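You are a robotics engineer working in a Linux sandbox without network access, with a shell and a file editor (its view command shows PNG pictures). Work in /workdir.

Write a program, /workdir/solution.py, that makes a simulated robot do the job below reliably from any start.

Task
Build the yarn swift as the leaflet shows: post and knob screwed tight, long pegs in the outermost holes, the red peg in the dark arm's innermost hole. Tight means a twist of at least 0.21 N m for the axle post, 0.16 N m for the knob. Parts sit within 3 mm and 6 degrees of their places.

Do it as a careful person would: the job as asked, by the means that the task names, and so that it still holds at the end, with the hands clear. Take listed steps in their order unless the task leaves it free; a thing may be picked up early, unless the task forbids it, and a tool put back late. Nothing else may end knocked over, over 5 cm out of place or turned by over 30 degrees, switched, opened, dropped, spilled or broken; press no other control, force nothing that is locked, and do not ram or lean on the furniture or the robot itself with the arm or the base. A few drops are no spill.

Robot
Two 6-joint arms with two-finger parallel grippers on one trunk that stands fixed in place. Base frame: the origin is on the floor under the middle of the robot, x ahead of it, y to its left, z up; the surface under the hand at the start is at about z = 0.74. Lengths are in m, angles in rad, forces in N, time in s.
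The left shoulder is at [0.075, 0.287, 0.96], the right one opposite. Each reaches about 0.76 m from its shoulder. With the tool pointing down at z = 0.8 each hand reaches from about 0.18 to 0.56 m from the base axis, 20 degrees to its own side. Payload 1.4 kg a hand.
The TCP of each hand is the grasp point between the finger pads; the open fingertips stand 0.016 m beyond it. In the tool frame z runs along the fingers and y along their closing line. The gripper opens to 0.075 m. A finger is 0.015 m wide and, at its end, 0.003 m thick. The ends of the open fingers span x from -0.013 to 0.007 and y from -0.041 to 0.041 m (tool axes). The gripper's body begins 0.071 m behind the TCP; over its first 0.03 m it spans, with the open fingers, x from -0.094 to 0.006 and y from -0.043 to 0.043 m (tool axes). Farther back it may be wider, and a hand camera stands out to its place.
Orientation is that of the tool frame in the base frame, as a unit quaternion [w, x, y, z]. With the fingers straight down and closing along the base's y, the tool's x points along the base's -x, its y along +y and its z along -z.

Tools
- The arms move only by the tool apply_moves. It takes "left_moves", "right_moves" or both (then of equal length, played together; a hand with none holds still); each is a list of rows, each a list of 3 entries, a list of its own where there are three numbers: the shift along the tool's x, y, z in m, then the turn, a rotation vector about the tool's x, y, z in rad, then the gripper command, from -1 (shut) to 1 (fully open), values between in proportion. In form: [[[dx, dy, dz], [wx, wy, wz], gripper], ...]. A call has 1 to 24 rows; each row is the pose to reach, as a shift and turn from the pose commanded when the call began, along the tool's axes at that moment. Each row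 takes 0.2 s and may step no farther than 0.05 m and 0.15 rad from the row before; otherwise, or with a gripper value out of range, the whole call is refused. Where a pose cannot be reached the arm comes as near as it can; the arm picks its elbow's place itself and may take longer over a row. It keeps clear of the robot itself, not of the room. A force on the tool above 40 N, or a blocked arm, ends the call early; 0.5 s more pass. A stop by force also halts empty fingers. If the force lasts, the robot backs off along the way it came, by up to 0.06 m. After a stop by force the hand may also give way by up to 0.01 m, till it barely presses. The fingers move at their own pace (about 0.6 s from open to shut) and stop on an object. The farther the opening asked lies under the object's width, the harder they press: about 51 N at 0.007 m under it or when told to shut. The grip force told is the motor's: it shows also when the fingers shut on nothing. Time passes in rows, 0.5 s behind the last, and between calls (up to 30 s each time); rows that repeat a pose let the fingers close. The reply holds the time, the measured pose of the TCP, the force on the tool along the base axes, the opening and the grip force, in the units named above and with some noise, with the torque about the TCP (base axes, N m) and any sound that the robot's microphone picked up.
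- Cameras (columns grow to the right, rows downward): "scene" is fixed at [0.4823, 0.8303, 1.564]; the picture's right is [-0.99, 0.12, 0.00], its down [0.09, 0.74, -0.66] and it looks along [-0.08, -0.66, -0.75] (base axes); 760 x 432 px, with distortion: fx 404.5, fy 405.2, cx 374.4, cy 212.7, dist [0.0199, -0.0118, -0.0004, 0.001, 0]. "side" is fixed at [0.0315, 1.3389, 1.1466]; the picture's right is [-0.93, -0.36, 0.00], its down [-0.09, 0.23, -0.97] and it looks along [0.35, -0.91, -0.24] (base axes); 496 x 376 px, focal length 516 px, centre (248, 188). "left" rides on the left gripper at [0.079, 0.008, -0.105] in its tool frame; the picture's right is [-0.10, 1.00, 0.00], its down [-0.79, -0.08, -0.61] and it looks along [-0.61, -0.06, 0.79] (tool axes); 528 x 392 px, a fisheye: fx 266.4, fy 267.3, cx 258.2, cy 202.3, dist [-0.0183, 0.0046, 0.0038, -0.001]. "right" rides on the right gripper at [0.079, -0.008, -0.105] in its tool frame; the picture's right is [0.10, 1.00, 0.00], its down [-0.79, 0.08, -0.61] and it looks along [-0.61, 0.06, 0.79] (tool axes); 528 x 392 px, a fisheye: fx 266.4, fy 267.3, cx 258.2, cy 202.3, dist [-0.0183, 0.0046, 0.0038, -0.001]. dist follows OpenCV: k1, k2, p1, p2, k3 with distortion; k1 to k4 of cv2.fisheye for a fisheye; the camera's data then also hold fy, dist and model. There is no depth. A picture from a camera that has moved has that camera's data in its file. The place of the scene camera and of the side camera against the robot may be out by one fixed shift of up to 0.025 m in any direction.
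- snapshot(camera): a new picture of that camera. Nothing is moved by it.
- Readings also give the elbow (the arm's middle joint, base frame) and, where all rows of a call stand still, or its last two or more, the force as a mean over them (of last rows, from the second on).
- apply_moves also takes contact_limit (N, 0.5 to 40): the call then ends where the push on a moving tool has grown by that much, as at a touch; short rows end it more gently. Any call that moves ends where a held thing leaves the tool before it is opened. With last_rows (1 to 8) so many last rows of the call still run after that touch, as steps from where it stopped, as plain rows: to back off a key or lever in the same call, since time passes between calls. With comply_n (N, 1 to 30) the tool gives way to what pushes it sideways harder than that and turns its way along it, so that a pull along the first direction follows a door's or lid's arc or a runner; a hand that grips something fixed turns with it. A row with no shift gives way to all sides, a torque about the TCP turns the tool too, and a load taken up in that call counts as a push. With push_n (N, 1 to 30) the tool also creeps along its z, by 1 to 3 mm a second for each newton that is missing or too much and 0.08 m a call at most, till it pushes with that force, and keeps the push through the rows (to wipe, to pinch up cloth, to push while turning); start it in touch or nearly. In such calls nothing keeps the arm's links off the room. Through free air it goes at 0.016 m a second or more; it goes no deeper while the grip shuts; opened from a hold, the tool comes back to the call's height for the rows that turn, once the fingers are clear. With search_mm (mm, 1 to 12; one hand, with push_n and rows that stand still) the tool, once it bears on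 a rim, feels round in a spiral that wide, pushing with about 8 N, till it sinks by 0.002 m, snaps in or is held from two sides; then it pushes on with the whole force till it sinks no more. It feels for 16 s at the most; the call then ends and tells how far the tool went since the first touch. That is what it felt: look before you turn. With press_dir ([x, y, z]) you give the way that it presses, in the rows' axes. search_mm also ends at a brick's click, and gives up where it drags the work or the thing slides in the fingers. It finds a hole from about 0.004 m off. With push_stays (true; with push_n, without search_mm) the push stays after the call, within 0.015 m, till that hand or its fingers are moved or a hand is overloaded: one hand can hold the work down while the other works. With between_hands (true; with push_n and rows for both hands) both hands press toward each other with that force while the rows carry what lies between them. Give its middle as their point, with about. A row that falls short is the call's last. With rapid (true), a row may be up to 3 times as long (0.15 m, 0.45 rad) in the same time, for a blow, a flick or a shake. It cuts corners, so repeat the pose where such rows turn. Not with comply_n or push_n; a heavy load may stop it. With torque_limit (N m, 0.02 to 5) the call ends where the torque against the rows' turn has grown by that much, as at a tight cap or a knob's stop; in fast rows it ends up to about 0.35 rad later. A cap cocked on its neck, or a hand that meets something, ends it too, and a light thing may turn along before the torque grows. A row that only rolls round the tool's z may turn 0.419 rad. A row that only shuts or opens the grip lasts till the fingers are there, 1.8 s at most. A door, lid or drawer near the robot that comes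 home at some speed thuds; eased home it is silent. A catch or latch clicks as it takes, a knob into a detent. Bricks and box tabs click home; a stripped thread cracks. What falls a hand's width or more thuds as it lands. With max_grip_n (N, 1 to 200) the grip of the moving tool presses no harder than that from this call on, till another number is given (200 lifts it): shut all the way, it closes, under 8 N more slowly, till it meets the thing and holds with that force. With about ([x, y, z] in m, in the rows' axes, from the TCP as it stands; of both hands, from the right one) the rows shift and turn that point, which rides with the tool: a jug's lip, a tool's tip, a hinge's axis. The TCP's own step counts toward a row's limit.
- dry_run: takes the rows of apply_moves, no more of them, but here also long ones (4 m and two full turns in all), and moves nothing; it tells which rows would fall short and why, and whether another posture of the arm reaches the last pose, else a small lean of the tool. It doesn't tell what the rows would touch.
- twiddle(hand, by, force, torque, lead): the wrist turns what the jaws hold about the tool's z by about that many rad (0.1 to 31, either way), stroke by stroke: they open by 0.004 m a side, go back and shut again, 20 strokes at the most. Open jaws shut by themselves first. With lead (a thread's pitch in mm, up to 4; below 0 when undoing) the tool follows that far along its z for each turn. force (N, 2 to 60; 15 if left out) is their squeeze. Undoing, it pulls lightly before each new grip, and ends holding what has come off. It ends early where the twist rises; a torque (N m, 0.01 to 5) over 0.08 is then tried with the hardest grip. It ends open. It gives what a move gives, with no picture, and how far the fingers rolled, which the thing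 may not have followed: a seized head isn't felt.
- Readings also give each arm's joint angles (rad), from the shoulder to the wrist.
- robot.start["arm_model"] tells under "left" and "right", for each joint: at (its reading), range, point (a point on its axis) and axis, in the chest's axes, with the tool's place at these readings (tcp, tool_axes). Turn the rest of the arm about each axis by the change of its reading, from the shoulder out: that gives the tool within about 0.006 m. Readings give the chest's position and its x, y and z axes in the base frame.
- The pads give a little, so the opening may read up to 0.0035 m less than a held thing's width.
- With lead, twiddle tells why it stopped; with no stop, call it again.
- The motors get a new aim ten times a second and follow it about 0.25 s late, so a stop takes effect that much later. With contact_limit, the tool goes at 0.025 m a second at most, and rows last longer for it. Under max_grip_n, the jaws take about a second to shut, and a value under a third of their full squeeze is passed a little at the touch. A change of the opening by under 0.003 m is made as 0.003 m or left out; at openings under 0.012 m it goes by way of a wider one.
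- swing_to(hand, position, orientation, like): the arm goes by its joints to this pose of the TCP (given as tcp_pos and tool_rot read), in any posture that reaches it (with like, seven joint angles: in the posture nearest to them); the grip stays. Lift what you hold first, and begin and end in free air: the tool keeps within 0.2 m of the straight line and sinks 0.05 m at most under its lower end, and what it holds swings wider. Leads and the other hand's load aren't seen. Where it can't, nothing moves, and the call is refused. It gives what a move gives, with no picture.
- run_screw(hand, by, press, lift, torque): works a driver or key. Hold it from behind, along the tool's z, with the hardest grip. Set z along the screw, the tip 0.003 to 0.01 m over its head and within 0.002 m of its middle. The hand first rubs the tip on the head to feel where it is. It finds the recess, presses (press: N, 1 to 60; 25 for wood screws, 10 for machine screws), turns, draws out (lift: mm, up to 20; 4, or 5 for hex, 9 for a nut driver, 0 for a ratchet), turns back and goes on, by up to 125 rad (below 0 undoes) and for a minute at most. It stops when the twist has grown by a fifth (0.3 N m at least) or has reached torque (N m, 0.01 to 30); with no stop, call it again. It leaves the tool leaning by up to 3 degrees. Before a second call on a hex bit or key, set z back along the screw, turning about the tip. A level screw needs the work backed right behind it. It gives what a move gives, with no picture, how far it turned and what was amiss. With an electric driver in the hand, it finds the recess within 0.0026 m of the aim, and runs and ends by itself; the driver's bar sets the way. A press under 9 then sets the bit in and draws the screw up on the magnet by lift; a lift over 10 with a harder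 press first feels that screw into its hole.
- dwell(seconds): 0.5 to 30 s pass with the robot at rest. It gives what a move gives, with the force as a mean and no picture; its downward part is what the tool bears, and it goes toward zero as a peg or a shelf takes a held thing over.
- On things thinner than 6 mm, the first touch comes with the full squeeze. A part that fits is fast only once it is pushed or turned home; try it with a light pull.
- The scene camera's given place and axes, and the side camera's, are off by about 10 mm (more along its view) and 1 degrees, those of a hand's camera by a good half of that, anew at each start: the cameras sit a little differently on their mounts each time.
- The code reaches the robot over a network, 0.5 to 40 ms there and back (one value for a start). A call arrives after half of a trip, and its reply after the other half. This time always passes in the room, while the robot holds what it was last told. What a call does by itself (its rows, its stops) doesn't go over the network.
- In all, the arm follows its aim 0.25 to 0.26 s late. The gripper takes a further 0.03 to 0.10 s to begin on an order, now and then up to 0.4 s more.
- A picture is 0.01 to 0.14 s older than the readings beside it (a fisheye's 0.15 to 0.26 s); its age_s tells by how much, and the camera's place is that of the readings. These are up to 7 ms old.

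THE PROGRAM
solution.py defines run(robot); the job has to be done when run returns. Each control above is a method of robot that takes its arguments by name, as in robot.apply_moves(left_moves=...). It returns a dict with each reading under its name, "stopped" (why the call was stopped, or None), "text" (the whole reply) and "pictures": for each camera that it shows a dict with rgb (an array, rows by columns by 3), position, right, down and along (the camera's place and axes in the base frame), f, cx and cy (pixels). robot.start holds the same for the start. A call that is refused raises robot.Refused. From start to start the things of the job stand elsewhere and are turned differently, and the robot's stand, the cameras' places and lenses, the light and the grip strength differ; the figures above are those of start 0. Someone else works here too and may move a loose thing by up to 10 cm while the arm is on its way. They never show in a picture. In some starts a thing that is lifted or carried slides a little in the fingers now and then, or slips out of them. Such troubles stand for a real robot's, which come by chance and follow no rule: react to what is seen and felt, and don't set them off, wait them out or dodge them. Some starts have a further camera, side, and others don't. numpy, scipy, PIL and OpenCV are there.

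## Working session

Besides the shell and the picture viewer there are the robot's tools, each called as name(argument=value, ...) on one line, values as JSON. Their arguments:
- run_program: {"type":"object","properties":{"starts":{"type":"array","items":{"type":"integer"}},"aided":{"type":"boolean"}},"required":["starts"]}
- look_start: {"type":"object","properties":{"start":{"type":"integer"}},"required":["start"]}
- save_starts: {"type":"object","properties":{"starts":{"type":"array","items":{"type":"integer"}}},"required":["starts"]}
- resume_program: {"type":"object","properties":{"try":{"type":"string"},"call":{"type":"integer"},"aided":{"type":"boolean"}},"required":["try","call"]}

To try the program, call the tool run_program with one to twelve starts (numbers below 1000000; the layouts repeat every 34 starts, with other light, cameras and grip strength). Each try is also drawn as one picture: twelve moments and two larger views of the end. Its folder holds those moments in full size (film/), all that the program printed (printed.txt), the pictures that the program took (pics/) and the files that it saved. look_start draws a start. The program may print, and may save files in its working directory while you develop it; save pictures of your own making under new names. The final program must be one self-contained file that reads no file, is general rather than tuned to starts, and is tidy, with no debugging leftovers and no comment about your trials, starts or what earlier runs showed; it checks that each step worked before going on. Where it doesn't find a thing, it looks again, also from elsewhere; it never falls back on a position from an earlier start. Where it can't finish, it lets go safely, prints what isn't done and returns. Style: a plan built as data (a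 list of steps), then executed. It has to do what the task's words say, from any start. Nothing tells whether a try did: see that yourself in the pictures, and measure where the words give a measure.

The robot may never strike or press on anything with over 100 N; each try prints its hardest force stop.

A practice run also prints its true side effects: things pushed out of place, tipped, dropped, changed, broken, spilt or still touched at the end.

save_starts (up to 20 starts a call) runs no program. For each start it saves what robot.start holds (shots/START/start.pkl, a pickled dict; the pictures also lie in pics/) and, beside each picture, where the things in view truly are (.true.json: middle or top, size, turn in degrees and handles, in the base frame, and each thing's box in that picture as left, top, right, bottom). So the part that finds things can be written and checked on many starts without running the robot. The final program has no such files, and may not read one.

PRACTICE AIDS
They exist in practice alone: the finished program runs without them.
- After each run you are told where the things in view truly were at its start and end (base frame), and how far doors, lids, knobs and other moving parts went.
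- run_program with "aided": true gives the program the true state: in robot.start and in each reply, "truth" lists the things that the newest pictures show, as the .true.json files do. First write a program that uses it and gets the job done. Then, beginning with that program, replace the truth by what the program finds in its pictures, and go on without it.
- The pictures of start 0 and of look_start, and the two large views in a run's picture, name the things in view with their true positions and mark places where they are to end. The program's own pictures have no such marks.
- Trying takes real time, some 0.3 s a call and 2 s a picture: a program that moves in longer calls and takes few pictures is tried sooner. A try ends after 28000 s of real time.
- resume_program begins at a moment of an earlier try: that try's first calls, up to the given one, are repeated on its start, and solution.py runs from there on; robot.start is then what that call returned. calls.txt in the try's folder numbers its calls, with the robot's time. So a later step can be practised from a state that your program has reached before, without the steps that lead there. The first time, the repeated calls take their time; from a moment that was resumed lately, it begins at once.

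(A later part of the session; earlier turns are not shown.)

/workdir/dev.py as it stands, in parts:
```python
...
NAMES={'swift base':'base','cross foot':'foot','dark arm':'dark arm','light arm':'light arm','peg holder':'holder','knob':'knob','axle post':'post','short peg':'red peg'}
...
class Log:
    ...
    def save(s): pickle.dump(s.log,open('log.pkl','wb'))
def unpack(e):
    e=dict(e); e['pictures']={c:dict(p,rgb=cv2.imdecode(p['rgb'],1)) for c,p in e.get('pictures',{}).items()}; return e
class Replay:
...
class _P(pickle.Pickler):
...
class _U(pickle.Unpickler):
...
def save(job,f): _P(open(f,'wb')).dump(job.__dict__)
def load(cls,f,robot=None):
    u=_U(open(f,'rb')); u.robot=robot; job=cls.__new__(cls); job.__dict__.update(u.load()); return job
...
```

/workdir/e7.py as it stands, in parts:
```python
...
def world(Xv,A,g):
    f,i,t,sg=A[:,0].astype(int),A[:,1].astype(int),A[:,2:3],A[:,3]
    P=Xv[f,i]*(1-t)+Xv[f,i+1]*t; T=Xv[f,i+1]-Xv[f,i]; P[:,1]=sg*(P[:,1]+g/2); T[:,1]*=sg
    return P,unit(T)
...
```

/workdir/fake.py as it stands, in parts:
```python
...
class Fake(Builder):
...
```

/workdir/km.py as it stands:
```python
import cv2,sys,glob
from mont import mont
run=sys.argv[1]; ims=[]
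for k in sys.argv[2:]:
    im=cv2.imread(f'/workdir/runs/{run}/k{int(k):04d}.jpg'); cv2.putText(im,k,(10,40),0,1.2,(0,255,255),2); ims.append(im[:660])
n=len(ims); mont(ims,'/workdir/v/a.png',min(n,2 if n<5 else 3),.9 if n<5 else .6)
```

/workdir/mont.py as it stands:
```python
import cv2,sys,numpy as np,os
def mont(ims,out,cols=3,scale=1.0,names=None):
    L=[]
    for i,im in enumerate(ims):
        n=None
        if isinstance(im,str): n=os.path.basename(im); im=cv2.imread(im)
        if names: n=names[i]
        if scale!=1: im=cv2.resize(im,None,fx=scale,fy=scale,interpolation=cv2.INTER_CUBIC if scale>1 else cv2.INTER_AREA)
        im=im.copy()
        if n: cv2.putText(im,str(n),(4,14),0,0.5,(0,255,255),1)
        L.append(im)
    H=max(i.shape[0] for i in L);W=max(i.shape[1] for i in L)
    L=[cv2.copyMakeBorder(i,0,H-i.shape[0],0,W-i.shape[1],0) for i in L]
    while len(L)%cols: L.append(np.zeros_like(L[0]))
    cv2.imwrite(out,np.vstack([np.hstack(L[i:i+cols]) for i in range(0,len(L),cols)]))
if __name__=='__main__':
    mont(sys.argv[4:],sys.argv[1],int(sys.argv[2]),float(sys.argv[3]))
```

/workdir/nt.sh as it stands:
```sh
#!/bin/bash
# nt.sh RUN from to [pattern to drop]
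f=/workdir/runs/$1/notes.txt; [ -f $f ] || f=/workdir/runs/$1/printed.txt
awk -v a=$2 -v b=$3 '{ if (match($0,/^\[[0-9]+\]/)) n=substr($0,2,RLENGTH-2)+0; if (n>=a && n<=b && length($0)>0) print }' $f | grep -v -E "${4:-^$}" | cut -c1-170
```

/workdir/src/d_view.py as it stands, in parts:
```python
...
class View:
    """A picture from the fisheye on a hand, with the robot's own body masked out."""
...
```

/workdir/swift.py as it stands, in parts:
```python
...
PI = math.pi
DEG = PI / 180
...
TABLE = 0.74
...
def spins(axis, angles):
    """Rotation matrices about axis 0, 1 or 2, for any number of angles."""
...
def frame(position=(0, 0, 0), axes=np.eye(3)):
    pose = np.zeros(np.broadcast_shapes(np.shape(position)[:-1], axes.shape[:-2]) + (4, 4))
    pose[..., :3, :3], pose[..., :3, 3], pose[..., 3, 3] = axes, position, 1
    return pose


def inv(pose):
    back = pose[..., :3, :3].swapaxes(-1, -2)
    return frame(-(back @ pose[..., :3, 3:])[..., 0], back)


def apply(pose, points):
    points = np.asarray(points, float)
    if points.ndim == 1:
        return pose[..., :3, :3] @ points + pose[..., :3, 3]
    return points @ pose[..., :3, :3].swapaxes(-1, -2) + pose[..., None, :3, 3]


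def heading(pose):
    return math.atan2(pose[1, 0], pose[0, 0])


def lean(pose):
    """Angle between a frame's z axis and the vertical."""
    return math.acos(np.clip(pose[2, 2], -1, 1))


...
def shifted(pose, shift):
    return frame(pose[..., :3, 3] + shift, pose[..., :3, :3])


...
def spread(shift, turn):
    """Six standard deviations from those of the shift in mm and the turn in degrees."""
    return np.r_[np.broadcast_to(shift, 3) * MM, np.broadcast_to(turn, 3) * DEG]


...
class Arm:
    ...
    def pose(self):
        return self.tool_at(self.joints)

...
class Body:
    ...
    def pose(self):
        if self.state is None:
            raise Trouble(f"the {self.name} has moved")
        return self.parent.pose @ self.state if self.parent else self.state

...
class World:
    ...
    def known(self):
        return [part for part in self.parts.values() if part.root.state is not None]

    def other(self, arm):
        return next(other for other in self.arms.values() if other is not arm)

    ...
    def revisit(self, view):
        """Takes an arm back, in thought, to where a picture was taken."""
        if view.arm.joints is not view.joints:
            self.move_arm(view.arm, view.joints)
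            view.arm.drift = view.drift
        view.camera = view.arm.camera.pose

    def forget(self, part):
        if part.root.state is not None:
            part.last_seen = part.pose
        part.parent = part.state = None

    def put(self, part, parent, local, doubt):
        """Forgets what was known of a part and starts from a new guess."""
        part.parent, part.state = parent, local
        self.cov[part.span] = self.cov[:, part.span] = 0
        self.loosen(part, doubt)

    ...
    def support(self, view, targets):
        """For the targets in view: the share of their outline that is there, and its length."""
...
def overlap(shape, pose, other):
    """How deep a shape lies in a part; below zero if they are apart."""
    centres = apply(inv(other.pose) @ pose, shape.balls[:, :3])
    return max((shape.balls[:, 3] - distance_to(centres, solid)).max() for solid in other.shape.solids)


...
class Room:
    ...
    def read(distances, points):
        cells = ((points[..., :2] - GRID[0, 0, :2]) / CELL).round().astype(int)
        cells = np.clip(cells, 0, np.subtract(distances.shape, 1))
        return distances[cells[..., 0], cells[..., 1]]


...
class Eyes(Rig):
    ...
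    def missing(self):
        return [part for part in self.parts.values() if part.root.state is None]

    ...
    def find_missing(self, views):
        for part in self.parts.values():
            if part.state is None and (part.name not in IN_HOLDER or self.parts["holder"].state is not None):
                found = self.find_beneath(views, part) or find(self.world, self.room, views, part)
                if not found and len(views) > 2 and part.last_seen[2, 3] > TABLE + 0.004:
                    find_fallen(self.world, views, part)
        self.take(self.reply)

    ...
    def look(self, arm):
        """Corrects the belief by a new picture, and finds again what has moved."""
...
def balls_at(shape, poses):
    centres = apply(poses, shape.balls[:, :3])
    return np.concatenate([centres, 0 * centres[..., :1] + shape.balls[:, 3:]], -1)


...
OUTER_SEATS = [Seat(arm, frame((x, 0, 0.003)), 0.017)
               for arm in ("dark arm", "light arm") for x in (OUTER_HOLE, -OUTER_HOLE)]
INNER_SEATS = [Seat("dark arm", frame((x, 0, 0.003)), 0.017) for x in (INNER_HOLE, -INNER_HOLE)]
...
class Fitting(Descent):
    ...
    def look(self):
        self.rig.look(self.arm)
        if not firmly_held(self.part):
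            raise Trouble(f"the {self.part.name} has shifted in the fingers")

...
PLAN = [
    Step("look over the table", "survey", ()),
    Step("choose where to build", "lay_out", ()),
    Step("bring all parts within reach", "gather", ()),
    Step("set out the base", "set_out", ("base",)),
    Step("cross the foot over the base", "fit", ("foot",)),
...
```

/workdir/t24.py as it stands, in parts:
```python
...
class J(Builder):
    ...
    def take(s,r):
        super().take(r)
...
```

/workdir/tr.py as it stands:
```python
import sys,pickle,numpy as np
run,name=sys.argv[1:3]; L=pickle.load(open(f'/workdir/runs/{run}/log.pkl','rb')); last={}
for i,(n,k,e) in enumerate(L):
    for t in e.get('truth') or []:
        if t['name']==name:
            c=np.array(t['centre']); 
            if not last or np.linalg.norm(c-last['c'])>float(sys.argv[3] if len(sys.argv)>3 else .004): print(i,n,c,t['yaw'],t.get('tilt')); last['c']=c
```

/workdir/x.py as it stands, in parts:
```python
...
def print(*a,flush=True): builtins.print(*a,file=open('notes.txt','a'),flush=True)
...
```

```bash
cd /workdir; export OMP_NUM_THREADS=1; cat t22.py; timeout 500 python3 t22.py 2>&1 | tail -40
```

```text
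from dev import *
import re
for d in sorted(glob.glob('runs/02[4-9]_*')+glob.glob('runs/03*_*')):
    try: L=pickle.load(open(d+'/log.pkl','rb')); N=open(d+'/notes.txt').read()
    except Exception: continue
    for n,(name,k,e) in enumerate(L):
        if 'left the tool' in (e.get('stopped') or ''):
            h='left' if 'left hand' in e['stopped'] else 'right'; rows=k.get(h+'_moves'); 
            hop=[m for m in re.findall(r'\[(\d+)\] hop (.*?) (left|right)',N) if int(m[0])<=n]
            what=hop[-1][1] if hop else '?'
            tn=[a for a,b in NAMES.items() if b==what] or ['glide washer' if 'washer' in what else 'long peg']
            p=np.array(e[h+'_tcp_pos']); after=[t for _,_,f in L[n+1:n+12] for t in f.get('truth') or [] if t['name'] in tn]
            t=min(after,key=lambda t:norm(np.array(t['centre'])[:2]-p[:2])) if after else None
            print(d[5:],n,what,h,e['stopped'][8:18],'of',len(rows or []),'tcp',p.round(3),'thud' if 'thud' in e['text'] else '', '->',t and np.round(t['centre'],3), 'calls since hop',n-int(hop[-1][0]) if hop else '')
027_start24 160 post left in row 11  of 12 tcp [ 0.284 -0.048  0.829]  -> [ 0.285 -0.032  0.787] calls since hop 9
027_start27 245 dark arm left in row 6 ( of 21 tcp [0.448 0.431 0.84 ]  -> [0.443 0.476 0.75 ] calls since hop 10
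032_start10 38 base left in row 8 ( of 8 tcp [0.342 0.182 0.796]  -> [0.345 0.188 0.758] calls since hop 8
032_start15 41 dark arm left in row 2 ( of 2 tcp [0.277 0.519 0.798]  -> [0.281 0.522 0.75 ] calls since hop 11
033_start73 251 washer 1 left in row 6 ( of 24 tcp [ 0.29  -0.059  0.823]  -> [ 0.279 -0.071  0.744] calls since hop 10
033_start80 75 foot left in row 14  of 24 tcp [0.444 0.164 0.843]  -> [0.377 0.2   0.769] calls since hop 11
033_start81 83 post right in row 6 ( of 24 tcp [0.335 0.103 0.825]  -> [ 0.166 -0.006  0.061] calls since hop 11
033_start88 571 long peg 2 left in row 12  of 24 tcp [0.541 0.07  0.961] thud -> [0.522 0.109 0.748] calls since hop 11
034_start35 71 base left in row 8 ( of 8 tcp [0.475 0.247 0.794]  -> None calls since hop 8
034_start35 141 post right in row 7 ( of 24 tcp [ 0.671 -0.175  0.868]  -> None calls since hop 11
```

```bash
cd /workdir; grep -n -E "MARK|TESTDROP|TROUBLE|STOP" runs/034_start38/notes.txt | cut -c1-200; ./nt.sh 034_start38 285 345 'zzzz'
```

```text
2:MARK s1 call 30
3:MARK s2 call 30
4:MARK s3 call 30
10:[60] TESTDROP base [0.468 0.22  0.792] 3.197
11:[62] TROUBLE set out the base : drop base
15:MARK s4 call 84
30:MARK s5 call 118
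48:MARK s6 call 231
51:[241] TESTDROP washer 1 [0.326 0.303 0.819] 2.255
52:[243] TROUBLE put the first washer on : drop washer 1
64:MARK s7 call 271
75:MARK s8 call 295
78:[305] TESTDROP light arm [0.489 0.505 0.909] 3.123
79:[307] TROUBLE cross the light arm over it : drop light arm
110:[379] TROUBLE cross the light arm over it : the light arm doesn't go in
116:[391] TROUBLE cross the light arm over it : the light arm doesn't go in
147:[450] TROUBLE cross the light arm over it : the light arm doesn't go in
153:[462] TROUBLE cross the light arm over it : the light arm doesn't go in
183:[520] TROUBLE cross the light arm over it : the light arm doesn't go in
189:[532] TROUBLE cross the light arm over it : the light arm doesn't go in
219:[590] TROUBLE cross the light arm over it : the light arm doesn't go in
225:[597] STOP stopped in row 8 (left hand): the force on the tool passed its limit at 43 N (the readings are from after the stop); the commanded pose is now the measured one ["left joints allow a tur
[286]   held dark arm [ 0.   0.  -0.  -0.1 -0.   0. ] [ 1.   78.75]
[288] lower [ 0.5 -0.3 32.7  0.  -0.1  0.2] [0. 0. 0.]
[289] lower [-0.  -0.1 22.9  0.1 -0.   0.2] [0. 0. 0.]
[290] lower [-1.  -0.2 11.9 -0.  -0.1  0.2] [0. 0. 0.]
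[291] lower [-0.9 -0.3  1.2 -0.  -0.   0.1] [0. 0. 0.]
[292] lower [-0.6 -0.6  1.  -0.1 -0.1  0.1] [0. 0. 0.]
[295] seat dark arm [-0.  -0.   0.1  0.1  0.   0. ] True [  0.97 171.52]
MARK s8 call 295
[295] hop light arm left [-0.038 -0.     0.02 ] 2.88 [0.415 0.151 0.817]
[304]   held light arm [0. 0. 0. 0. 0. 0.] [ 1.   87.72]
[305] TESTDROP light arm [0.489 0.505 0.909] 3.123
[307] TROUBLE cross the light arm over it : drop light arm
[313] hop light arm left [-0.039 -0.     0.02 ] 2.618 [0.415 0.151 0.817]
[322]   held light arm [0. 0. 0. 0. 0. 0.] [ 0.59 78.78]
[326]   held light arm [ 0.1 -0.  -0.1  0.  -0.1 -0. ] [ 0.57 80.11]
[329]   held light arm [-0.  -0.   0.1  0.1  0.  -0.1] [ 0.57 79.82]
[331] lower [-0.6 -0.5 24.   0.   0.1 -0.2] [0. 0. 0.]
[332] lower [-0.3 -0.1 14.7  0.1 -0.1 -0.2] [0. 0. 0.]
[333] lower [-0.4 -0.3 10.3  0.   0.1 -0.2] [0. 0. 0.]
[335]   held light arm [ 0.3 -0.  -0.1  0.  -0.  -0. ] [ 0.57 80.21]
[337] lower [ 0.2 -0.2  9.9 -0.1  0.  -0.1] [0. 0. 0.]
[339]   held light arm [ 0.   0.  -0.2 -0.1 -0.1  0.1] [ 0.56 80.29]
[341] lower [ 0.4 -0.1 10.1 -0.2 -0.  -0. ] [0.001 0.    0.   ]
[343]   held light arm [ 0.1 -0.  -0.1  0.  -0.  -0. ] [ 0.56 79.36]
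[345] lower [-0.1  0.5 10.2 -0.3 -0.2 -0. ] [-0.001  0.001  0.   ]
```

```bash
cd /workdir; python3 km.py 034_start38 304 310 313 317 322 329; python3 tr.py 034_start38 'light arm' 0.004 | head -20
```

```text
0 start [0.475 0.559 0.75 ] -176.0 0
303 apply_moves [0.469 0.555 0.776] -176.0 2
305 apply_moves [0.479 0.505 0.919] 174.0 3
306 apply_moves [0.443 0.503 0.75 ] 169.0 0
321 apply_moves [0.437 0.499 0.779] 168.0 1
323 apply_moves [0.35  0.494 0.917] 168.0 14
324 apply_moves [0.382 0.325 0.952] 105.0 2
325 apply_moves [0.381 0.306 0.884] 99.0 1
327 apply_moves [0.381 0.305 0.873] 99.0 1
328 apply_moves [0.38  0.308 0.866] 99.0 0
330 apply_moves [0.38  0.308 0.86 ] 99.0 0
331 apply_moves [0.38  0.308 0.85 ] 99.0 0
332 apply_moves [0.38  0.309 0.841] 99.0 0
333 apply_moves [0.38  0.308 0.836] 99.0 0
342 apply_moves [0.38  0.309 0.84 ] 99.0 0
345 apply_moves [0.38  0.308 0.836] 99.0 0
346 apply_moves [0.38  0.309 0.84 ] 99.0 0
357 apply_moves [0.38  0.308 0.836] 99.0 0
358 apply_moves [0.38  0.308 0.842] 99.0 0
361 apply_moves [0.381 0.308 0.837] 99.0 0
```

View /workdir/v/a.png

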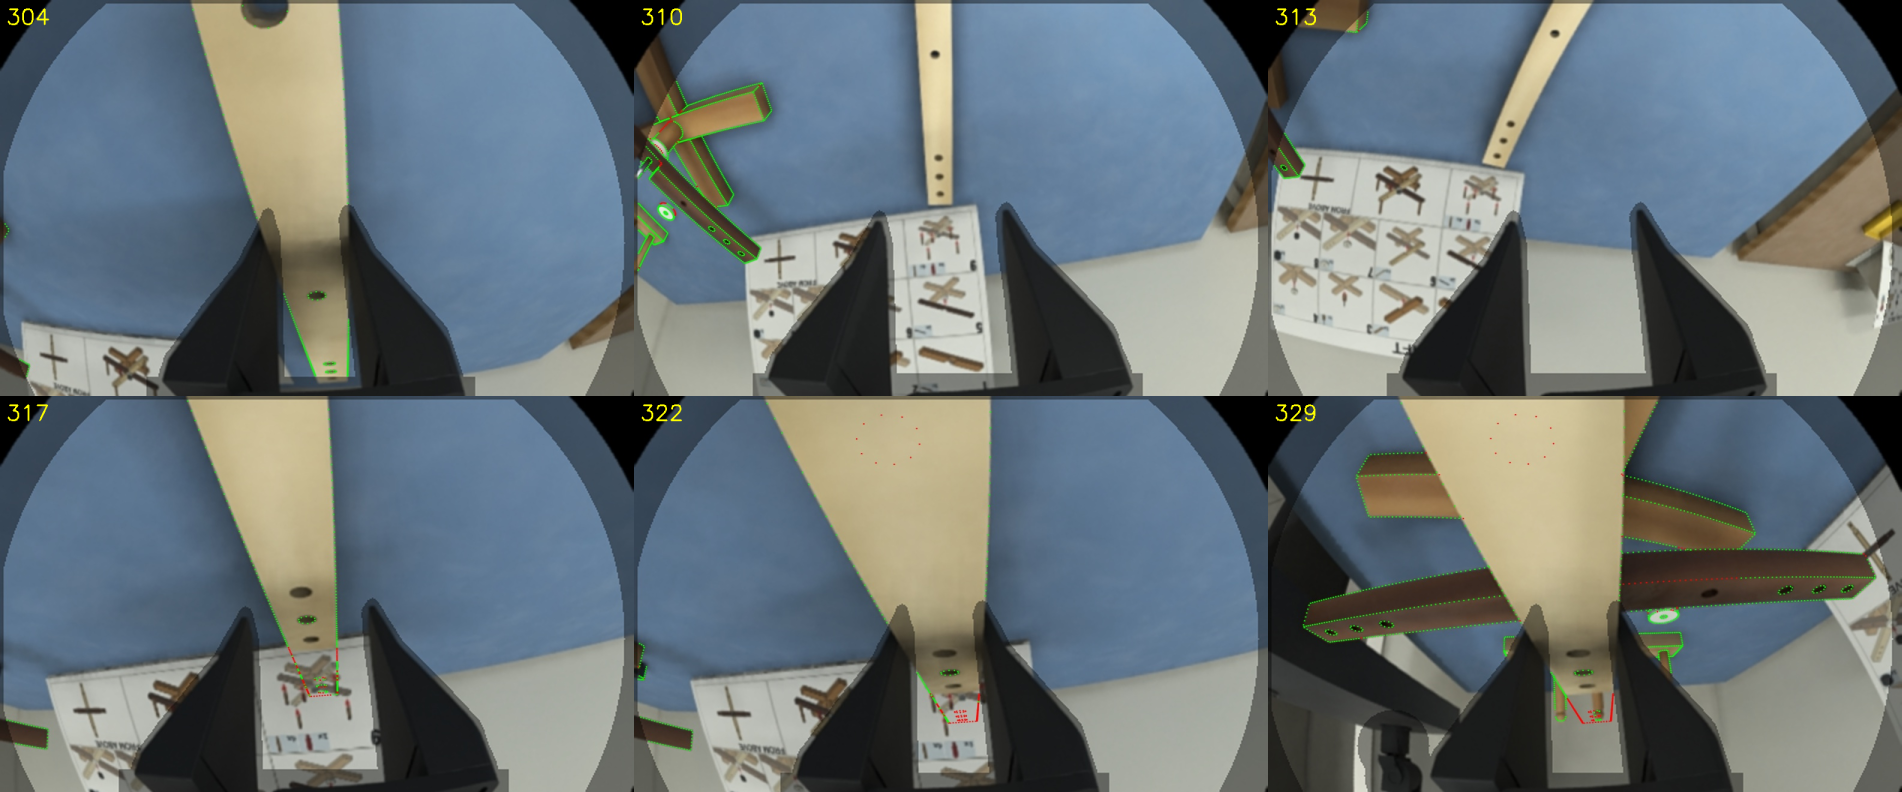

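```bash
cd /workdir; export OMP_NUM_THREADS=1; cat > t26.py <<'E'
from dev import *
run,pk,name,a,b=sys.argv[1:6]; a=int(a); b=int(b)
class J(Builder):
    def note(s,*w): print(*w)
    def picture(s,arm): return View(s.pic,arm,s.world.other(arm))
oj=S.judge
def judge(world,views,part):
    r=oj(world,views,part); sh=[]
    for v in views: world.revisit(v); sh+=[np.round(x,2).tolist() for x in world.support(v,[part]).values()]
    print('   judge',part.name,part.pose[:3,3],round(heading(part.pose)/DEG),round(lean(part.pose)/DEG),r[0],round(r[1]),sh); return r
S.judge=judge
R=Replay('runs/'+run); j=load(J,f'runs/{run}/{pk}.pkl',R); w=j.world; p=j.parts[name]
e=R.log[a][2]; j.take(e); w.forget(p); p.last_seen=shifted(p.last_seen,.1*Z)
views=[]
for n,k,e in R.log[a+1:b]:
    e=unpack(e)
    if n!='snapshot': j.take(e); continue
    j.pic=e['pictures'][k['camera']]; views.append(j.look(w.arms[k['camera']])); t=time.time()
    j.find_missing(views)
    print(len(views),f'{time.time()-t:.1f}s',[q.name for q in j.missing()],[(t['centre'],t['yaw'],t['tilt']) for t in e.get('truth',[]) if NAMES.get(t['name'])==name])
    if p.state is not None: print('   ',apply(p.pose,(0,0,p.shape.height/2)),heading(p.pose)/DEG,lean(p.pose)/DEG); break
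E
python3 t26.py 034_start38 s8 'light arm' 307 318; cat sv.py; cat src/d_view.py
```

```text
   judge light arm [0.527 0.488 0.74 ] -11 0 False 47 [[0.41, 136.58]]
   judge light arm [0.324 0.529 0.74 ] -11 0 False 25 [[0.22, 72.94]]
1 0.6s ['light arm'] [([0.443, 0.503, 0.75], 169.0, 0)]
   judge light arm [0.588 0.476 0.74 ] -11 0 True 68 [[0.84, 149.09], [0.54, 134.88]]
2 0.6s [] [([0.443, 0.503, 0.75], 169.0, 0)]
    [0.588 0.476 0.75 ] -11.25103182832252 0.015828573745883513
"""offline survey on recorded pictures: sv.py [RUN[:seed]...]"""
from dev import *
import swift
class J(Builder):
    def note(s,*w): s.notes.append(w[1:])
def prep(run,seed=0):
    R=Replay('runs/'+run); j=J(R); j.notes=[]; views=[]; r=np.random.default_rng(seed)
    if seed:
        j.world.random=r
        for a in j.arms: st=a.state.copy(); st[1]+=r.normal(0,1,6)*spread(0,1.5)[3]*np.array([.2,.2,.2,1,1,1]); a.state=st
    for n,k,e in R.log[1:]:
        e=unpack(e)
        if n=='snapshot':
            a=j.world.arms[k['camera']]; v=View(e['pictures'][a.name],a,j.world.other(a)); j.world.fit(v,[a]); v.mask_robot(); views.append(v)
            if len(views)==12: break
        else: j.take(e)
    th={}
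    for n,k,e in R.log[:32]:
        for t in e.get('truth') or []: th[(t['name'],tuple(np.round(t['centre'],2)))]=t
    return j,views,list(th.values())
def check(j,th):
    out=[]; worst=0
    for p in j.parts.values():
        if p.root.state is None: out.append('no '+p.name); continue
        c=apply(p.pose,(0,0,p.shape.height/2)); names=[k for k,v in NAMES.items() if v==p.name] or ['glide washer' if 'washer' in p.name else 'long peg']
        d=min([norm(c[:2]-t['centre'][:2]) for t in th if t['name'] in names] or [0]); worst=max(worst,d)
        if d>.035: out.append(f'{p.name} off {d:.2f}')
    return round(worst*1000),out
def one(a,pic=False):
    run,_,seed=a.partition(':'); t=time.process_time(); j,views,th=prep(run,int(seed or 0)); j.take_in(views)
    print(a,f'{time.process_time()-t:.0f}s',[([float(x) for x in n[0]],n[1]) for n in j.notes],'final',[round(float(agreement(j.world,[v for v in views if v.arm is a])),2) for a in j.arms],*check(j,th),flush=True)
    if pic:
        ims=[]
        for v in views: j.world.revisit(v); ims.append(draw(j.world,v,1))
        mont(ims,'v/a.png',4,.95)
    return j,views,th
ALL=sorted(d.split('/')[1] for d in glob.glob('runs/0[23][247]_*/log.pkl') if d[5:8] in('024','027','032'))
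if __name__=='__main__':
    if len(sys.argv)==2 and not sys.argv[1].isdigit(): one(sys.argv[1],True)
    else:
        from multiprocessing import Pool
        def f(s): one(s)
        Pool(2).map(f,[r+':'+sys.argv[1] for r in ALL] if len(sys.argv)==2 else sys.argv[1:] or ALL,1)


# ---------------------------------------------------------------- pictures

Match = namedtuple("Match", "colour pixels normals flows rows reach shifts strength weights outline")


def sample(image, pixels, beyond=None):
    pixels = pixels.astype(np.float32)
    border = cv2.BORDER_REPLICATE if beyond is None else cv2.BORDER_CONSTANT
    return cv2.remap(image, pixels[..., 0], pixels[..., 1], cv2.INTER_LINEAR,
                     borderMode=border, borderValue=beyond or 0)


def tones_of(image):
    red, green, blue = np.log(image + 6.0).transpose(2, 0, 1)
    return np.dstack([blue - red, green - red, (red + green + blue) / 3]).astype(np.float32)


def table_tone(picture):
    tones = tones_of(cv2.blur(picture["rgb"], (5, 5))).reshape(-1, 3)
    tones = tones[tones[:, 2] > 3.6]
    return np.median(tones[tones[:, 0] > np.percentile(tones[:, 0], 97) - 0.15], 0)


class Fingers:
    """The fingers' outline, which tells how the camera sits on the hand."""
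    colour = Colour((-0.39, -0.19, -0.85), (0.16, 0.1, 0.45))

    def __init__(self, side, gap):
        self.signs = (-side, side)
        self.outlines = [(outline + gap / 2 * Y) * [1, sign, 1]
                         for outline, sign in zip(FINGER_OUTLINES, self.signs)]

    def seen_from(self, eye):
        found = []
        for outline, sign in zip(self.outlines, self.signs):
            for start, end in zip(outline[:5], outline[1:6]):
                points = strung(start, end, EDGE_SPACING)[1:-1]
                points = points[points[:, 2] > -0.045]
                ways = unit(end - start) + 0 * points
                found.append((points, ways, sign * np.cross(eye - points, ways),
                              np.ones(len(points), bool)))
        return [np.concatenate(column) for column in zip(*found)]


class View:
    """A picture from the fisheye on a hand, with the robot's own body masked out."""

    def __init__(self, picture, arm, other_arm):
        self.arm, self.joints, self.drift, self.camera = arm, arm.joints, arm.drift, arm.camera.pose
        self.image = cv2.GaussianBlur(picture["rgb"].astype(np.float32), (0, 0), 0.6)
        self.tones = tones_of(self.image) - arm.table_tone
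        self.focal = np.array([picture["f"], picture["fy"]])
        self.centre = np.array([picture["cx"], picture["cy"]])
        self.lens = np.r_[np.asarray(picture["dist"])[3::-1], 1]
        self.fingers = Fingers(arm.side, arm.gap)
        self.robot_balls = np.r_[other_arm.balls(), arm.balls()[-4:]]
        self.maps = {}
        self.mask_robot()

    def project(self, points):
        """Pixels of points given in the camera's frame."""
        radius = norm(points[..., :2]) + 1e-12
        angle = np.minimum(np.arctan2(radius, points[..., 2]), 1.5)
        scale = angle * np.polyval(self.lens, angle ** 2) / radius
        return points[..., :2] * scale[..., None] * self.focal + self.centre

    def mask_robot(self):
        height, width = self.image.shape[:2]
        clear = np.zeros((height, width), np.uint8)
        cv2.circle(clear, self.centre.astype(int).tolist(), 262, 1, -1)
        clear[:3] = clear[:, :3] = clear[:, -3:] = clear[-3:] = 0
        from_tool = inv(self.arm.camera.local)
        feet = []
        for outline in self.fingers.outlines:
            points = np.concatenate([np.linspace(a, b, 6) for a, b in zip(outline, outline[1:])])
            pixels = self.project(apply(from_tool, points)).round().astype(np.int32)
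            cv2.fillPoly(clear, [pixels], 0)
            cv2.polylines(clear, [pixels], True, 0, 7)
            feet.append(pixels[[0, -1]])
        (left, top), right = np.min(feet, (0, 1)), np.max(feet, (0, 1))[0]
        clear[top - 4:, left - 12:right + 12] = 0
        clear[top + 30:] = 0
        centres = apply(inv(self.arm.camera.pose), self.robot_balls[:, :3])
        sizes = self.focal[0] * 1.3 * (self.robot_balls[:, 3] + 0.006) / norm(centres)
        for pixel, size in zip(self.project(centres), sizes):
            cv2.circle(clear, pixel.astype(int).tolist(), int(size), 0, -1)
        self.clear = clear.astype(np.float32)

    def distance(self, points):
        """How far off the points are, counted the farther the more of them are masked."""
        local = apply(inv(self.camera), points)
        return norm(local).mean() / (0.01 + sample(self.clear, self.project(local)[None], 0).mean())

    def likeness(self, colour):
        if colour not in self.maps:
            away = (self.tones - np.float32(colour.mean)) / np.float32(colour.spread)
            self.maps[colour] = 1 / (1 + ((away ** 2).sum(2) / 4) ** 3)
        return self.maps[colour]

    def match(self, shape, pose, screens, spread, limit):
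        """Looks for a shape's edges across their expected places.

        spread is the covariance of the pose against the camera and limit the widest search in
        pixels. The rows of the result tell how far each edge shifts for a twist of the shape.
        """
        camera = self.arm.camera.pose
        to_camera = inv(camera) @ pose
        points, ways, sides, outline = shape.seen_from(inv(to_camera)[:3, 3])
        pixels = self.project(apply(to_camera, points))
        kept = sample(self.clear, pixels[None], 0)[0] > (-1 if shape is self.fingers else 0.9)
        for solids, to_screen in screens:
            if kept.any():
                kept[kept] = ~hidden_by(solids, apply(to_screen, camera[:3, 3]),
                                        apply(to_screen @ pose, points[kept]))
        if kept.sum() < 6:
            return None
        points, ways, sides, outline, pixels = (
            column[kept] for column in (points, ways, sides, outline, pixels))
        slopes = (self.project(apply(to_camera, points)[:, None] + 1e-5 * camera[:3, :3])
                  - pixels[:, None]) / 1e-5
        tangents, outs = (np.einsum("ij,ijk->ik", v @ pose[:3, :3].T, slopes) for v in (ways, sides))
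        normals = unit(tangents[:, ::-1] * [-1, 1])
        normals *= np.where((normals * outs).sum(1) < 0, -1, 1)[:, None]
        flows = np.concatenate([slopes, np.cross((points @ pose[:3, :3].T)[..., None], slopes, axis=1)], 1)
        rows = np.einsum("ijk,ik->ij", flows, normals)
        reach = np.minimum(limit, 1.7 + 3 * np.sqrt(np.abs((rows @ spread * rows).sum(1))))
        shifts, strength = self.edges_near(pixels, normals, reach, outline, shape.colour)
        weights = np.minimum(1, norm(tangents) * EDGE_SPACING / 3) * (outline | (reach < 4.5))
        return Match(shape.colour, pixels, normals, flows, rows, reach, shifts, strength, weights, outline)

    def inside(self, colour):
        return 0.65 * self.likeness(colour) + 0.35 * (1 - self.likeness(BLUE))

    def contrast(self, match, twists, blur):
        """For each twist, how well the outline would part the shape's colour from the rest."""
        chosen = np.flatnonzero(match.outline)[::2]
        if not len(chosen):
            return 0
        pixels = match.pixels[chosen] + np.tensordot(twists, match.flows[chosen], (1, 1))
        inside = cv2.GaussianBlur(self.inside(match.colour), (0, 0), blur)
        step = blur * match.normals[chosen]
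        return 2 * (sample(inside, pixels - step) - sample(inside, pixels + step)) @ match.weights[chosen]

    def edges_near(self, pixels, normals, reach, outline, colour):
        """Signed distances along the normals to the best edge, and its strength (0: none)."""
        half = math.ceil(2 * reach.max()) + 4
        places = np.arange(-half, half + 1) / 2
        across = pixels[:, None] + places[:, None] * normals[:, None]
        profile = sample(self.image, across)
        slope = norm(profile[:, 4:-2] - profile[:, 2:-4]) / (3 + 0.025 * norm(profile).mean(1))[:, None]
        inside = sample(self.inside(colour), across)
        leaves = 0.1 + np.maximum(0, inside[:, :-8] - inside[:, 8:])
        places, middle = places[4:-4], slope[:, 1:-1]
        peaks = (middle >= slope[:, :-2]) & (middle >= slope[:, 2:]) & (middle > 1)
        peaks &= np.abs(places) <= reach[:, None]
        score = peaks * np.sqrt(middle) * np.exp(-0.6 * (places / reach[:, None]) ** 2)
        best = (score * np.where(outline[:, None], leaves, 1)).argmax(1)
        before, at, after = (slope[np.arange(len(best)), best + i] for i in range(3))
        fine = np.clip((before - after) / np.minimum(before - 2 * at + after, -1e-6), -1, 1)
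        return places[best] + fine / 4, at * peaks.any(1)
```

```bash
cd /workdir; export OMP_NUM_THREADS=1; cat fake.py; ls runs/033*/s5.pkl runs/032*/s5.pkl | wc -l;  ls runs/033*/s13.pkl runs/032*/s13.pkl | wc -l
```

```text
"""kinematic dry run of the whole plan on a layout's truth"""
from t7 import *
import traceback
def real(run):
    j=load(Builder,f'runs/{run}/s1.pkl'); return j.world,j.room
def shaken(n):
    """layout n%100; n//100 seeds the errors of the stands"""
    w,room=fake(n%100)
    if n>=100:
        r=np.random.default_rng(n); d=np.r_[r.normal(0,.009,2),0]; e=np.r_[r.normal(0,.007,2),r.normal(0,.002),0,0,0]
        for p in w.parts.values():
            if p.parent is None: p.state=shifted(p.state,d)
        room.table=np.roll(room.table,np.round(d[:2]/CELL).astype(int),(0,1)); room.map_edges(w.known())
        for a in w.arms.values():
            st=a.state.copy(); st[0]+=e*a.side+r.normal(0,1,6)*spread(0,.3); st[1]+=r.normal(0,1,6)*spread(5,2.5); a.state=st; w.move_arm(a,a.joints_for(lookout(*RESTS[a.name]))[0])
    return w,room
def arg(a): return int(a) if a.isdigit() else a
class Fake(Builder):
    def __init__(s,start,verbose=False):
        s.world,s.room=shaken(start) if isinstance(start,int) else real(start); s.arms,s.parts=list(s.world.arms.values()),s.world.parts
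        s.aims,s.openings,s.shut={},dict.fromkeys(s.arms,FULL_GAP),set(); s.site,s.holes,s.sought,s.holder_home=None,{},[],None; s.seats={'outermost':OUTER_SEATS}; s.v=verbose; s.log=[]; s.reply={}; s.worst=1
        for a in s.arms: s.resync(a)
    def survey(s): pass
    def find_inner_hole(s): s.seats['innermost']=INNER_SEATS[:1]
    def drag(s,u): p=u.part; s.pd=dragged(p,None if u.pinched else apply(p.pose@u.touch,FINGERTIP),u.shift)[-1]; super().drag(u)
    def find_missing(s,views):
        for p in s.parts.values():
            if p.state is None: p.state=s.pd
    def note(s,*w):
        if w[0] in('hop','aside','sweep','holes','drag'): s.log.append(w)
        if s.v and w[0] not in('lower','press','seat','down','dragged'): print(*w)
    def reading(s,a,n): return np.zeros(3)
    def look(s,a): return None
    def verdict(s,v,p): return True
    def confirm(s,p,seat):
        t=heading(inv(seat.local)@p.local); p.state=seat.local@frame(axes=spins(2,0 if p.shape.round else t-wrap(t,PI)))
    def grips(s,a,p): return True
    def stroke(s,a,p,seat,span,w): s.log.append(('span',round(float(span),1))); return True
    def send(s,a,aims,**o):
        j,st=backward(a.side,aims); steps=inv(np.r_[[s.aims[a]],aims[:-1]])@aims
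        assert norm(steps[:,:3,3]).max()<.05 and norm(rotvec(steps)).max()<.15,'step'
        if freedom(j,st).min()<-.02: s.log.append(('LIMIT',freedom(j,st).min().round(2),traceback.extract_stack()[-3].name,traceback.extract_stack()[-4].name))
        s.world.move_arm(a,j[-1]); s.aims[a]=aims[-1]; p=s.world.held_by(a); a.gap=(p.shape.width if p else .03) if a in s.shut else s.openings[a]; return True
def press(s,force): s.rig.slide(s.arm,s.tool(0))
Fitting.bearing=lambda s:10
Fitting.press=press
def one(st,verbose=False):
    t=time.time(); j=Fake(st,verbose); ok='ok'
    for step in PLAN:
        try: getattr(j,step.action)(*step.arguments)
        except Trouble as e:
            ok=f'FAIL {step.text}: {e}'
            if verbose: traceback.print_exc()
            break
    c=lambda k:sum(w[0]==k for w in j.log)
    print(st,f'{time.time()-t:.0f}s site',j.site[:2,3].round(2),round(heading(j.site)/DEG),'hops',c('hop'),'aside',c('aside'),'drag',c('drag'),'sweeps',c('sweep'),'span',[w[1] for w in j.log if w[0]=='span'],'holes',[float(w[1][-1]) for w in j.log if w[0]=='holes'],[w for w in j.log if w[0]=='LIMIT'][:2],ok,flush=True)
    return j
if __name__=='__main__':
    if len(sys.argv)==2: one(arg(sys.argv[1]),True)
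    else:
        from multiprocessing import Pool
        def f(s): one(s)
        Pool(2).map(f,[arg(a) for a in sys.argv[1:]] or range(34),1)
21
19
```

```bash
cd /workdir; export OMP_NUM_THREADS=1; cp -r src bak/src_034; cat > mc.py <<'E'
"""mc.py STEP NAME nsamples [layouts]: drops a part at random near where it was and plays the step kinematically"""
from fake import *
import copy,io
from dev import _P,_U
step,name,N=int(sys.argv[1]),sys.argv[2],int(sys.argv[3])
def clone(j):
    b=io.BytesIO(); _P(b).dump(j.__dict__); b.seek(0); k=Fake.__new__(Fake); k.__dict__.update(_U(b).load())
    allseats=OUTER_SEATS+INNER_SEATS
    k.holes=dict(j.holes); k.seats=dict(j.seats); return k
def f(n):
    j=Fake(n); r=np.random.default_rng(n); out=[]
    try:
        for st in PLAN[:step]: getattr(j,st.action)(*st.arguments)
    except Trouble as e: return []
    p0=j.parts[name].pose[:3,3]; hub=j.parts['base'].pose[:3,3]
    while len(out)<N:
        k=clone(j); p=k.parts[name]; stance=p.shape.stances[-1]
        c=p0+(hub-p0)*r.uniform(0,.6)+r.normal(0,.08,3); c[2]=TABLE
        pose=frame(c,spins(2,r.uniform(0,2*PI)))@stance.pose
        if any(overlap(p.shape,pose,o)>0 for o in k.world.known() if o is not p) or k.room.read(k.room.inland,balls_at(p.shape,pose)).min()<.005: continue
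        k.world.put(p,None,pose,spread(1,1)); k.log=[]; t=time.time(); res='ok'
        try: getattr(k,PLAN[step].action)(*PLAN[step].arguments)
        except Trouble as e: res=str(e)
        out.append((n,pose,res,[w[0] for w in k.log]))
        if res!='ok':
            k=clone(j); k.world.put(k.parts[name],None,pose,spread(1,1)); save(k,f'mc/{name[:4]}{n}_{len(out)}.pkl')
            print(n,len(out),c[:2].round(3),round(heading(pose@inv(stance.pose))/DEG),'hub',hub[:2].round(2),'holder',k.parts['holder'].pose[:2,3].round(2),res,out[-1][3],flush=True)
    return out
if __name__=='__main__':
    from multiprocessing import Pool
    res=sum(Pool(2).map(f,[int(a) for a in sys.argv[4:]] or range(0,34,3),1),[])
    print(sum(r[2]=='ok' for r in res),'of',len(res),'drags',sum('drag' in r[3] for r in res))
E
mkdir -p mc; time python3 mc.py 5 post 10
```

```text
3 4 [0.628 0.047] -39 hub [0.41 0.19] holder [ 0.42 -0.25] no hand can take the post there ['aside']
6 1 [ 0.768 -0.271] -117 hub [0.39 0.14] holder [ 0.44 -0.16] no hand can take the post there []
6 2 [0.72  0.015] -54 hub [0.39 0.14] holder [ 0.44 -0.16] no hand can take the post there ['aside', 'aside']
6 4 [0.796 0.017] 44 hub [0.39 0.14] holder [ 0.44 -0.16] no hand can take the post there []
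6 7 [ 0.661 -0.169] -43 hub [0.39 0.14] holder [ 0.44 -0.16] no hand can take the post there []
6 9 [ 0.685 -0.098] -165 hub [0.39 0.14] holder [ 0.44 -0.16] no hand can take the post there ['aside']
6 10 [0.566 0.04 ] 76 hub [0.39 0.14] holder [ 0.44 -0.16] no hand can take the post there ['aside', 'aside']
24 3 [ 0.214 -0.241] -101 hub [0.41 0.17] holder [ 0.32 -0.16] no hand can take the post there []
Still running in the background as job /tmp/bash_jobs.1000/1ba089677046 (pid 10936).
```

```bash
cd /workdir; export OMP_NUM_THREADS=1; time python3 mc.py 12 'long peg 2' 8
```

```text
0 3 [ 0.451 -0.057] -171 hub [0.4  0.15] holder [ 0.52 -0.18] no hand can take the long peg 2 there ['holes']
0 4 [0.598 0.039] 141 hub [0.4  0.15] holder [ 0.52 -0.18] no hand can take the long peg 2 there ['holes']
3 7 [0.412 0.062] 142 hub [0.41 0.19] holder [ 0.42 -0.25] no hand can take the long peg 2 there ['holes']
0 7 [0.395 0.037] 108 hub [0.4  0.15] holder [ 0.52 -0.18] no hand can take the long peg 2 there ['holes']
0 8 [0.596 0.058] 38 hub [0.4  0.15] holder [ 0.52 -0.18] no hand can take the long peg 2 there ['holes']
6 2 [0.48  0.021] -54 hub [0.39 0.14] holder [ 0.44 -0.16] no hand can take the long peg 2 there ['holes']
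6 4 [0.534 0.023] 44 hub [0.39 0.14] holder [ 0.44 -0.16] no hand can take the long peg 2 there ['holes']
6 5 [ 0.443 -0.072] 115 hub [0.39 0.14] holder [ 0.44 -0.16] no hand can take the long peg 2 there ['holes']
9 3 [ 0.413 -0.018] 32 hub [0.4  0.19] holder [ 0.28 -0.11] no hand can take the long peg 2 there ['holes', 'sweep']
9 8 [0.196 0.092] 79 hub [0.4  0.19] holder [ 0.28 -0.11] no hand can take the long peg 2 there ['holes']
12 4 [ 0.372 -0.077] 23 hub [0.41 0.16] holder [ 0.4  -0.17] no hand can take the long peg 2 there ['holes']
12 5 [ 0.35  -0.057] 48 hub [0.41 0.16] holder [ 0.4  -0.17] no hand can take the long peg 2 there ['holes']
15 3 [ 0.647 -0.02 ] 7 hub [0.41 0.17] holder [ 0.54 -0.3 ] no hand can take the long peg 2 there ['holes']
12 7 [ 0.352 -0.011] -31 hub [0.41 0.16] holder [ 0.4  -0.17] no hand can take the long peg 2 there ['holes']
12 8 [0.484 0.017] 29 hub [0.41 0.16] holder [ 0.4  -0.17] no hand can take the long peg 2 there ['holes']
15 7 [0.424 0.066] -47 hub [0.41 0.17] holder [ 0.54 -0.3 ] no hand can take the long peg 2 there ['holes']
21 6 [0.566 0.011] -147 hub [0.4  0.13] holder [ 0.5  -0.25] no hand can take the long peg 2 there ['holes']
Still running in the background as job /tmp/bash_jobs.1000/cea5d4832e42 (pid 10961).
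```

```bash
cd /workdir; tail -n 22 /tmp/bash_jobs.1000/1ba089677046/stdout; cat /tmp/bash_jobs.1000/1ba089677046/stderr;  tail -n 2 /tmp/bash_jobs.1000/cea5d4832e42/stdout; cat /tmp/bash_jobs.1000/cea5d4832e42/stderr; grep -n "def outward" -A6 src/a_geom.py; grep -n "def tool_axes" -A6 src/a_geom.py; grep -n "def heading" -A6 src/a_geom.py; grep -n "def turned" -A6 src/a_geom.py; cat ed.py
```

```text
3 4 [0.628 0.047] -39 hub [0.41 0.19] holder [ 0.42 -0.25] no hand can take the post there ['aside']
6 1 [ 0.768 -0.271] -117 hub [0.39 0.14] holder [ 0.44 -0.16] no hand can take the post there []
6 2 [0.72  0.015] -54 hub [0.39 0.14] holder [ 0.44 -0.16] no hand can take the post there ['aside', 'aside']
6 4 [0.796 0.017] 44 hub [0.39 0.14] holder [ 0.44 -0.16] no hand can take the post there []
6 7 [ 0.661 -0.169] -43 hub [0.39 0.14] holder [ 0.44 -0.16] no hand can take the post there []
6 9 [ 0.685 -0.098] -165 hub [0.39 0.14] holder [ 0.44 -0.16] no hand can take the post there ['aside']
6 10 [0.566 0.04 ] 76 hub [0.39 0.14] holder [ 0.44 -0.16] no hand can take the post there ['aside', 'aside']
24 3 [ 0.214 -0.241] -101 hub [0.41 0.17] holder [ 0.32 -0.16] no hand can take the post there []
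24 7 [ 0.203 -0.066] -41 hub [0.41 0.17] holder [ 0.32 -0.16] no hand can take the post there []
27 4 [0.217 0.177] -94 hub [0.42 0.18] holder [ 0.37 -0.07] no hand can take the post there []
30 6 [ 0.355 -0.461] 118 hub [0.39 0.14] holder [ 0.4  -0.24] no hand can take the post there ['aside']
30 2 [0.497 0.079] -42 hub [0.39 0.13] holder [ 0.4  -0.24] no hand can take the long peg 2 there ['holes']
75 of 96 drags 5

real	12m16.899s
user	12m47.561s
sys	0m6.066s
136:def outward(step, count):
137-    """Multiples of a step on both sides of zero, the smallest first."""
138-    return step * np.array(sorted(range(-count, count + 1), key=abs))
139-
140-
141-def distance_to(points, solid):
142-    """Signed distance to an upright box with rounded corners: centre, half sizes, radius."""
126:def tool_axes(yaw, tilt=0.0, roll=0.0):
127-    """Fingers down, swung forward by tilt toward the heading yaw, then rolled."""
128-    return spins(2, yaw) @ spins(1, -np.asarray(tilt)) @ DOWN @ spins(2, roll)
129-
130-
131-def strung(start, end, spacing):
132-    count = max(2, 1 + math.ceil(norm(np.subtract(end, start)) / spacing))
84:def heading(pose):
85-    return math.atan2(pose[1, 0], pose[0, 0])
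86-
87-
88-def lean(pose):
89-    """Angle between a frame's z axis and the vertical."""
90-    return math.acos(np.clip(pose[2, 2], -1, 1))
107:def turned(pose, point, vector):
108-    """Turn a frame about a point."""
109-    turn = rot(vector)
110-    return frame(point + turn @ (pose[:3, 3] - point), turn @ pose[:3, :3])
111-
112-
113-def carry(source, target):
def sub(f,a,b,n=1):
    p='/workdir/src/'+f; s=open(p).read(); assert s.count(a)==n,(f,s.count(a),a); open(p,'w').write(s.replace(a,b))
def between(f,a,b,new):
    """replaces from the start of a up to (not including) b"""
    p='/workdir/src/'+f; s=open(p).read(); assert s.count(a)==1,(f,s.count(a),a); i=s.index(a); j=s.index(b,i+1) if b else len(s); open(p,'w').write(s[:i]+new+s[j:])
```

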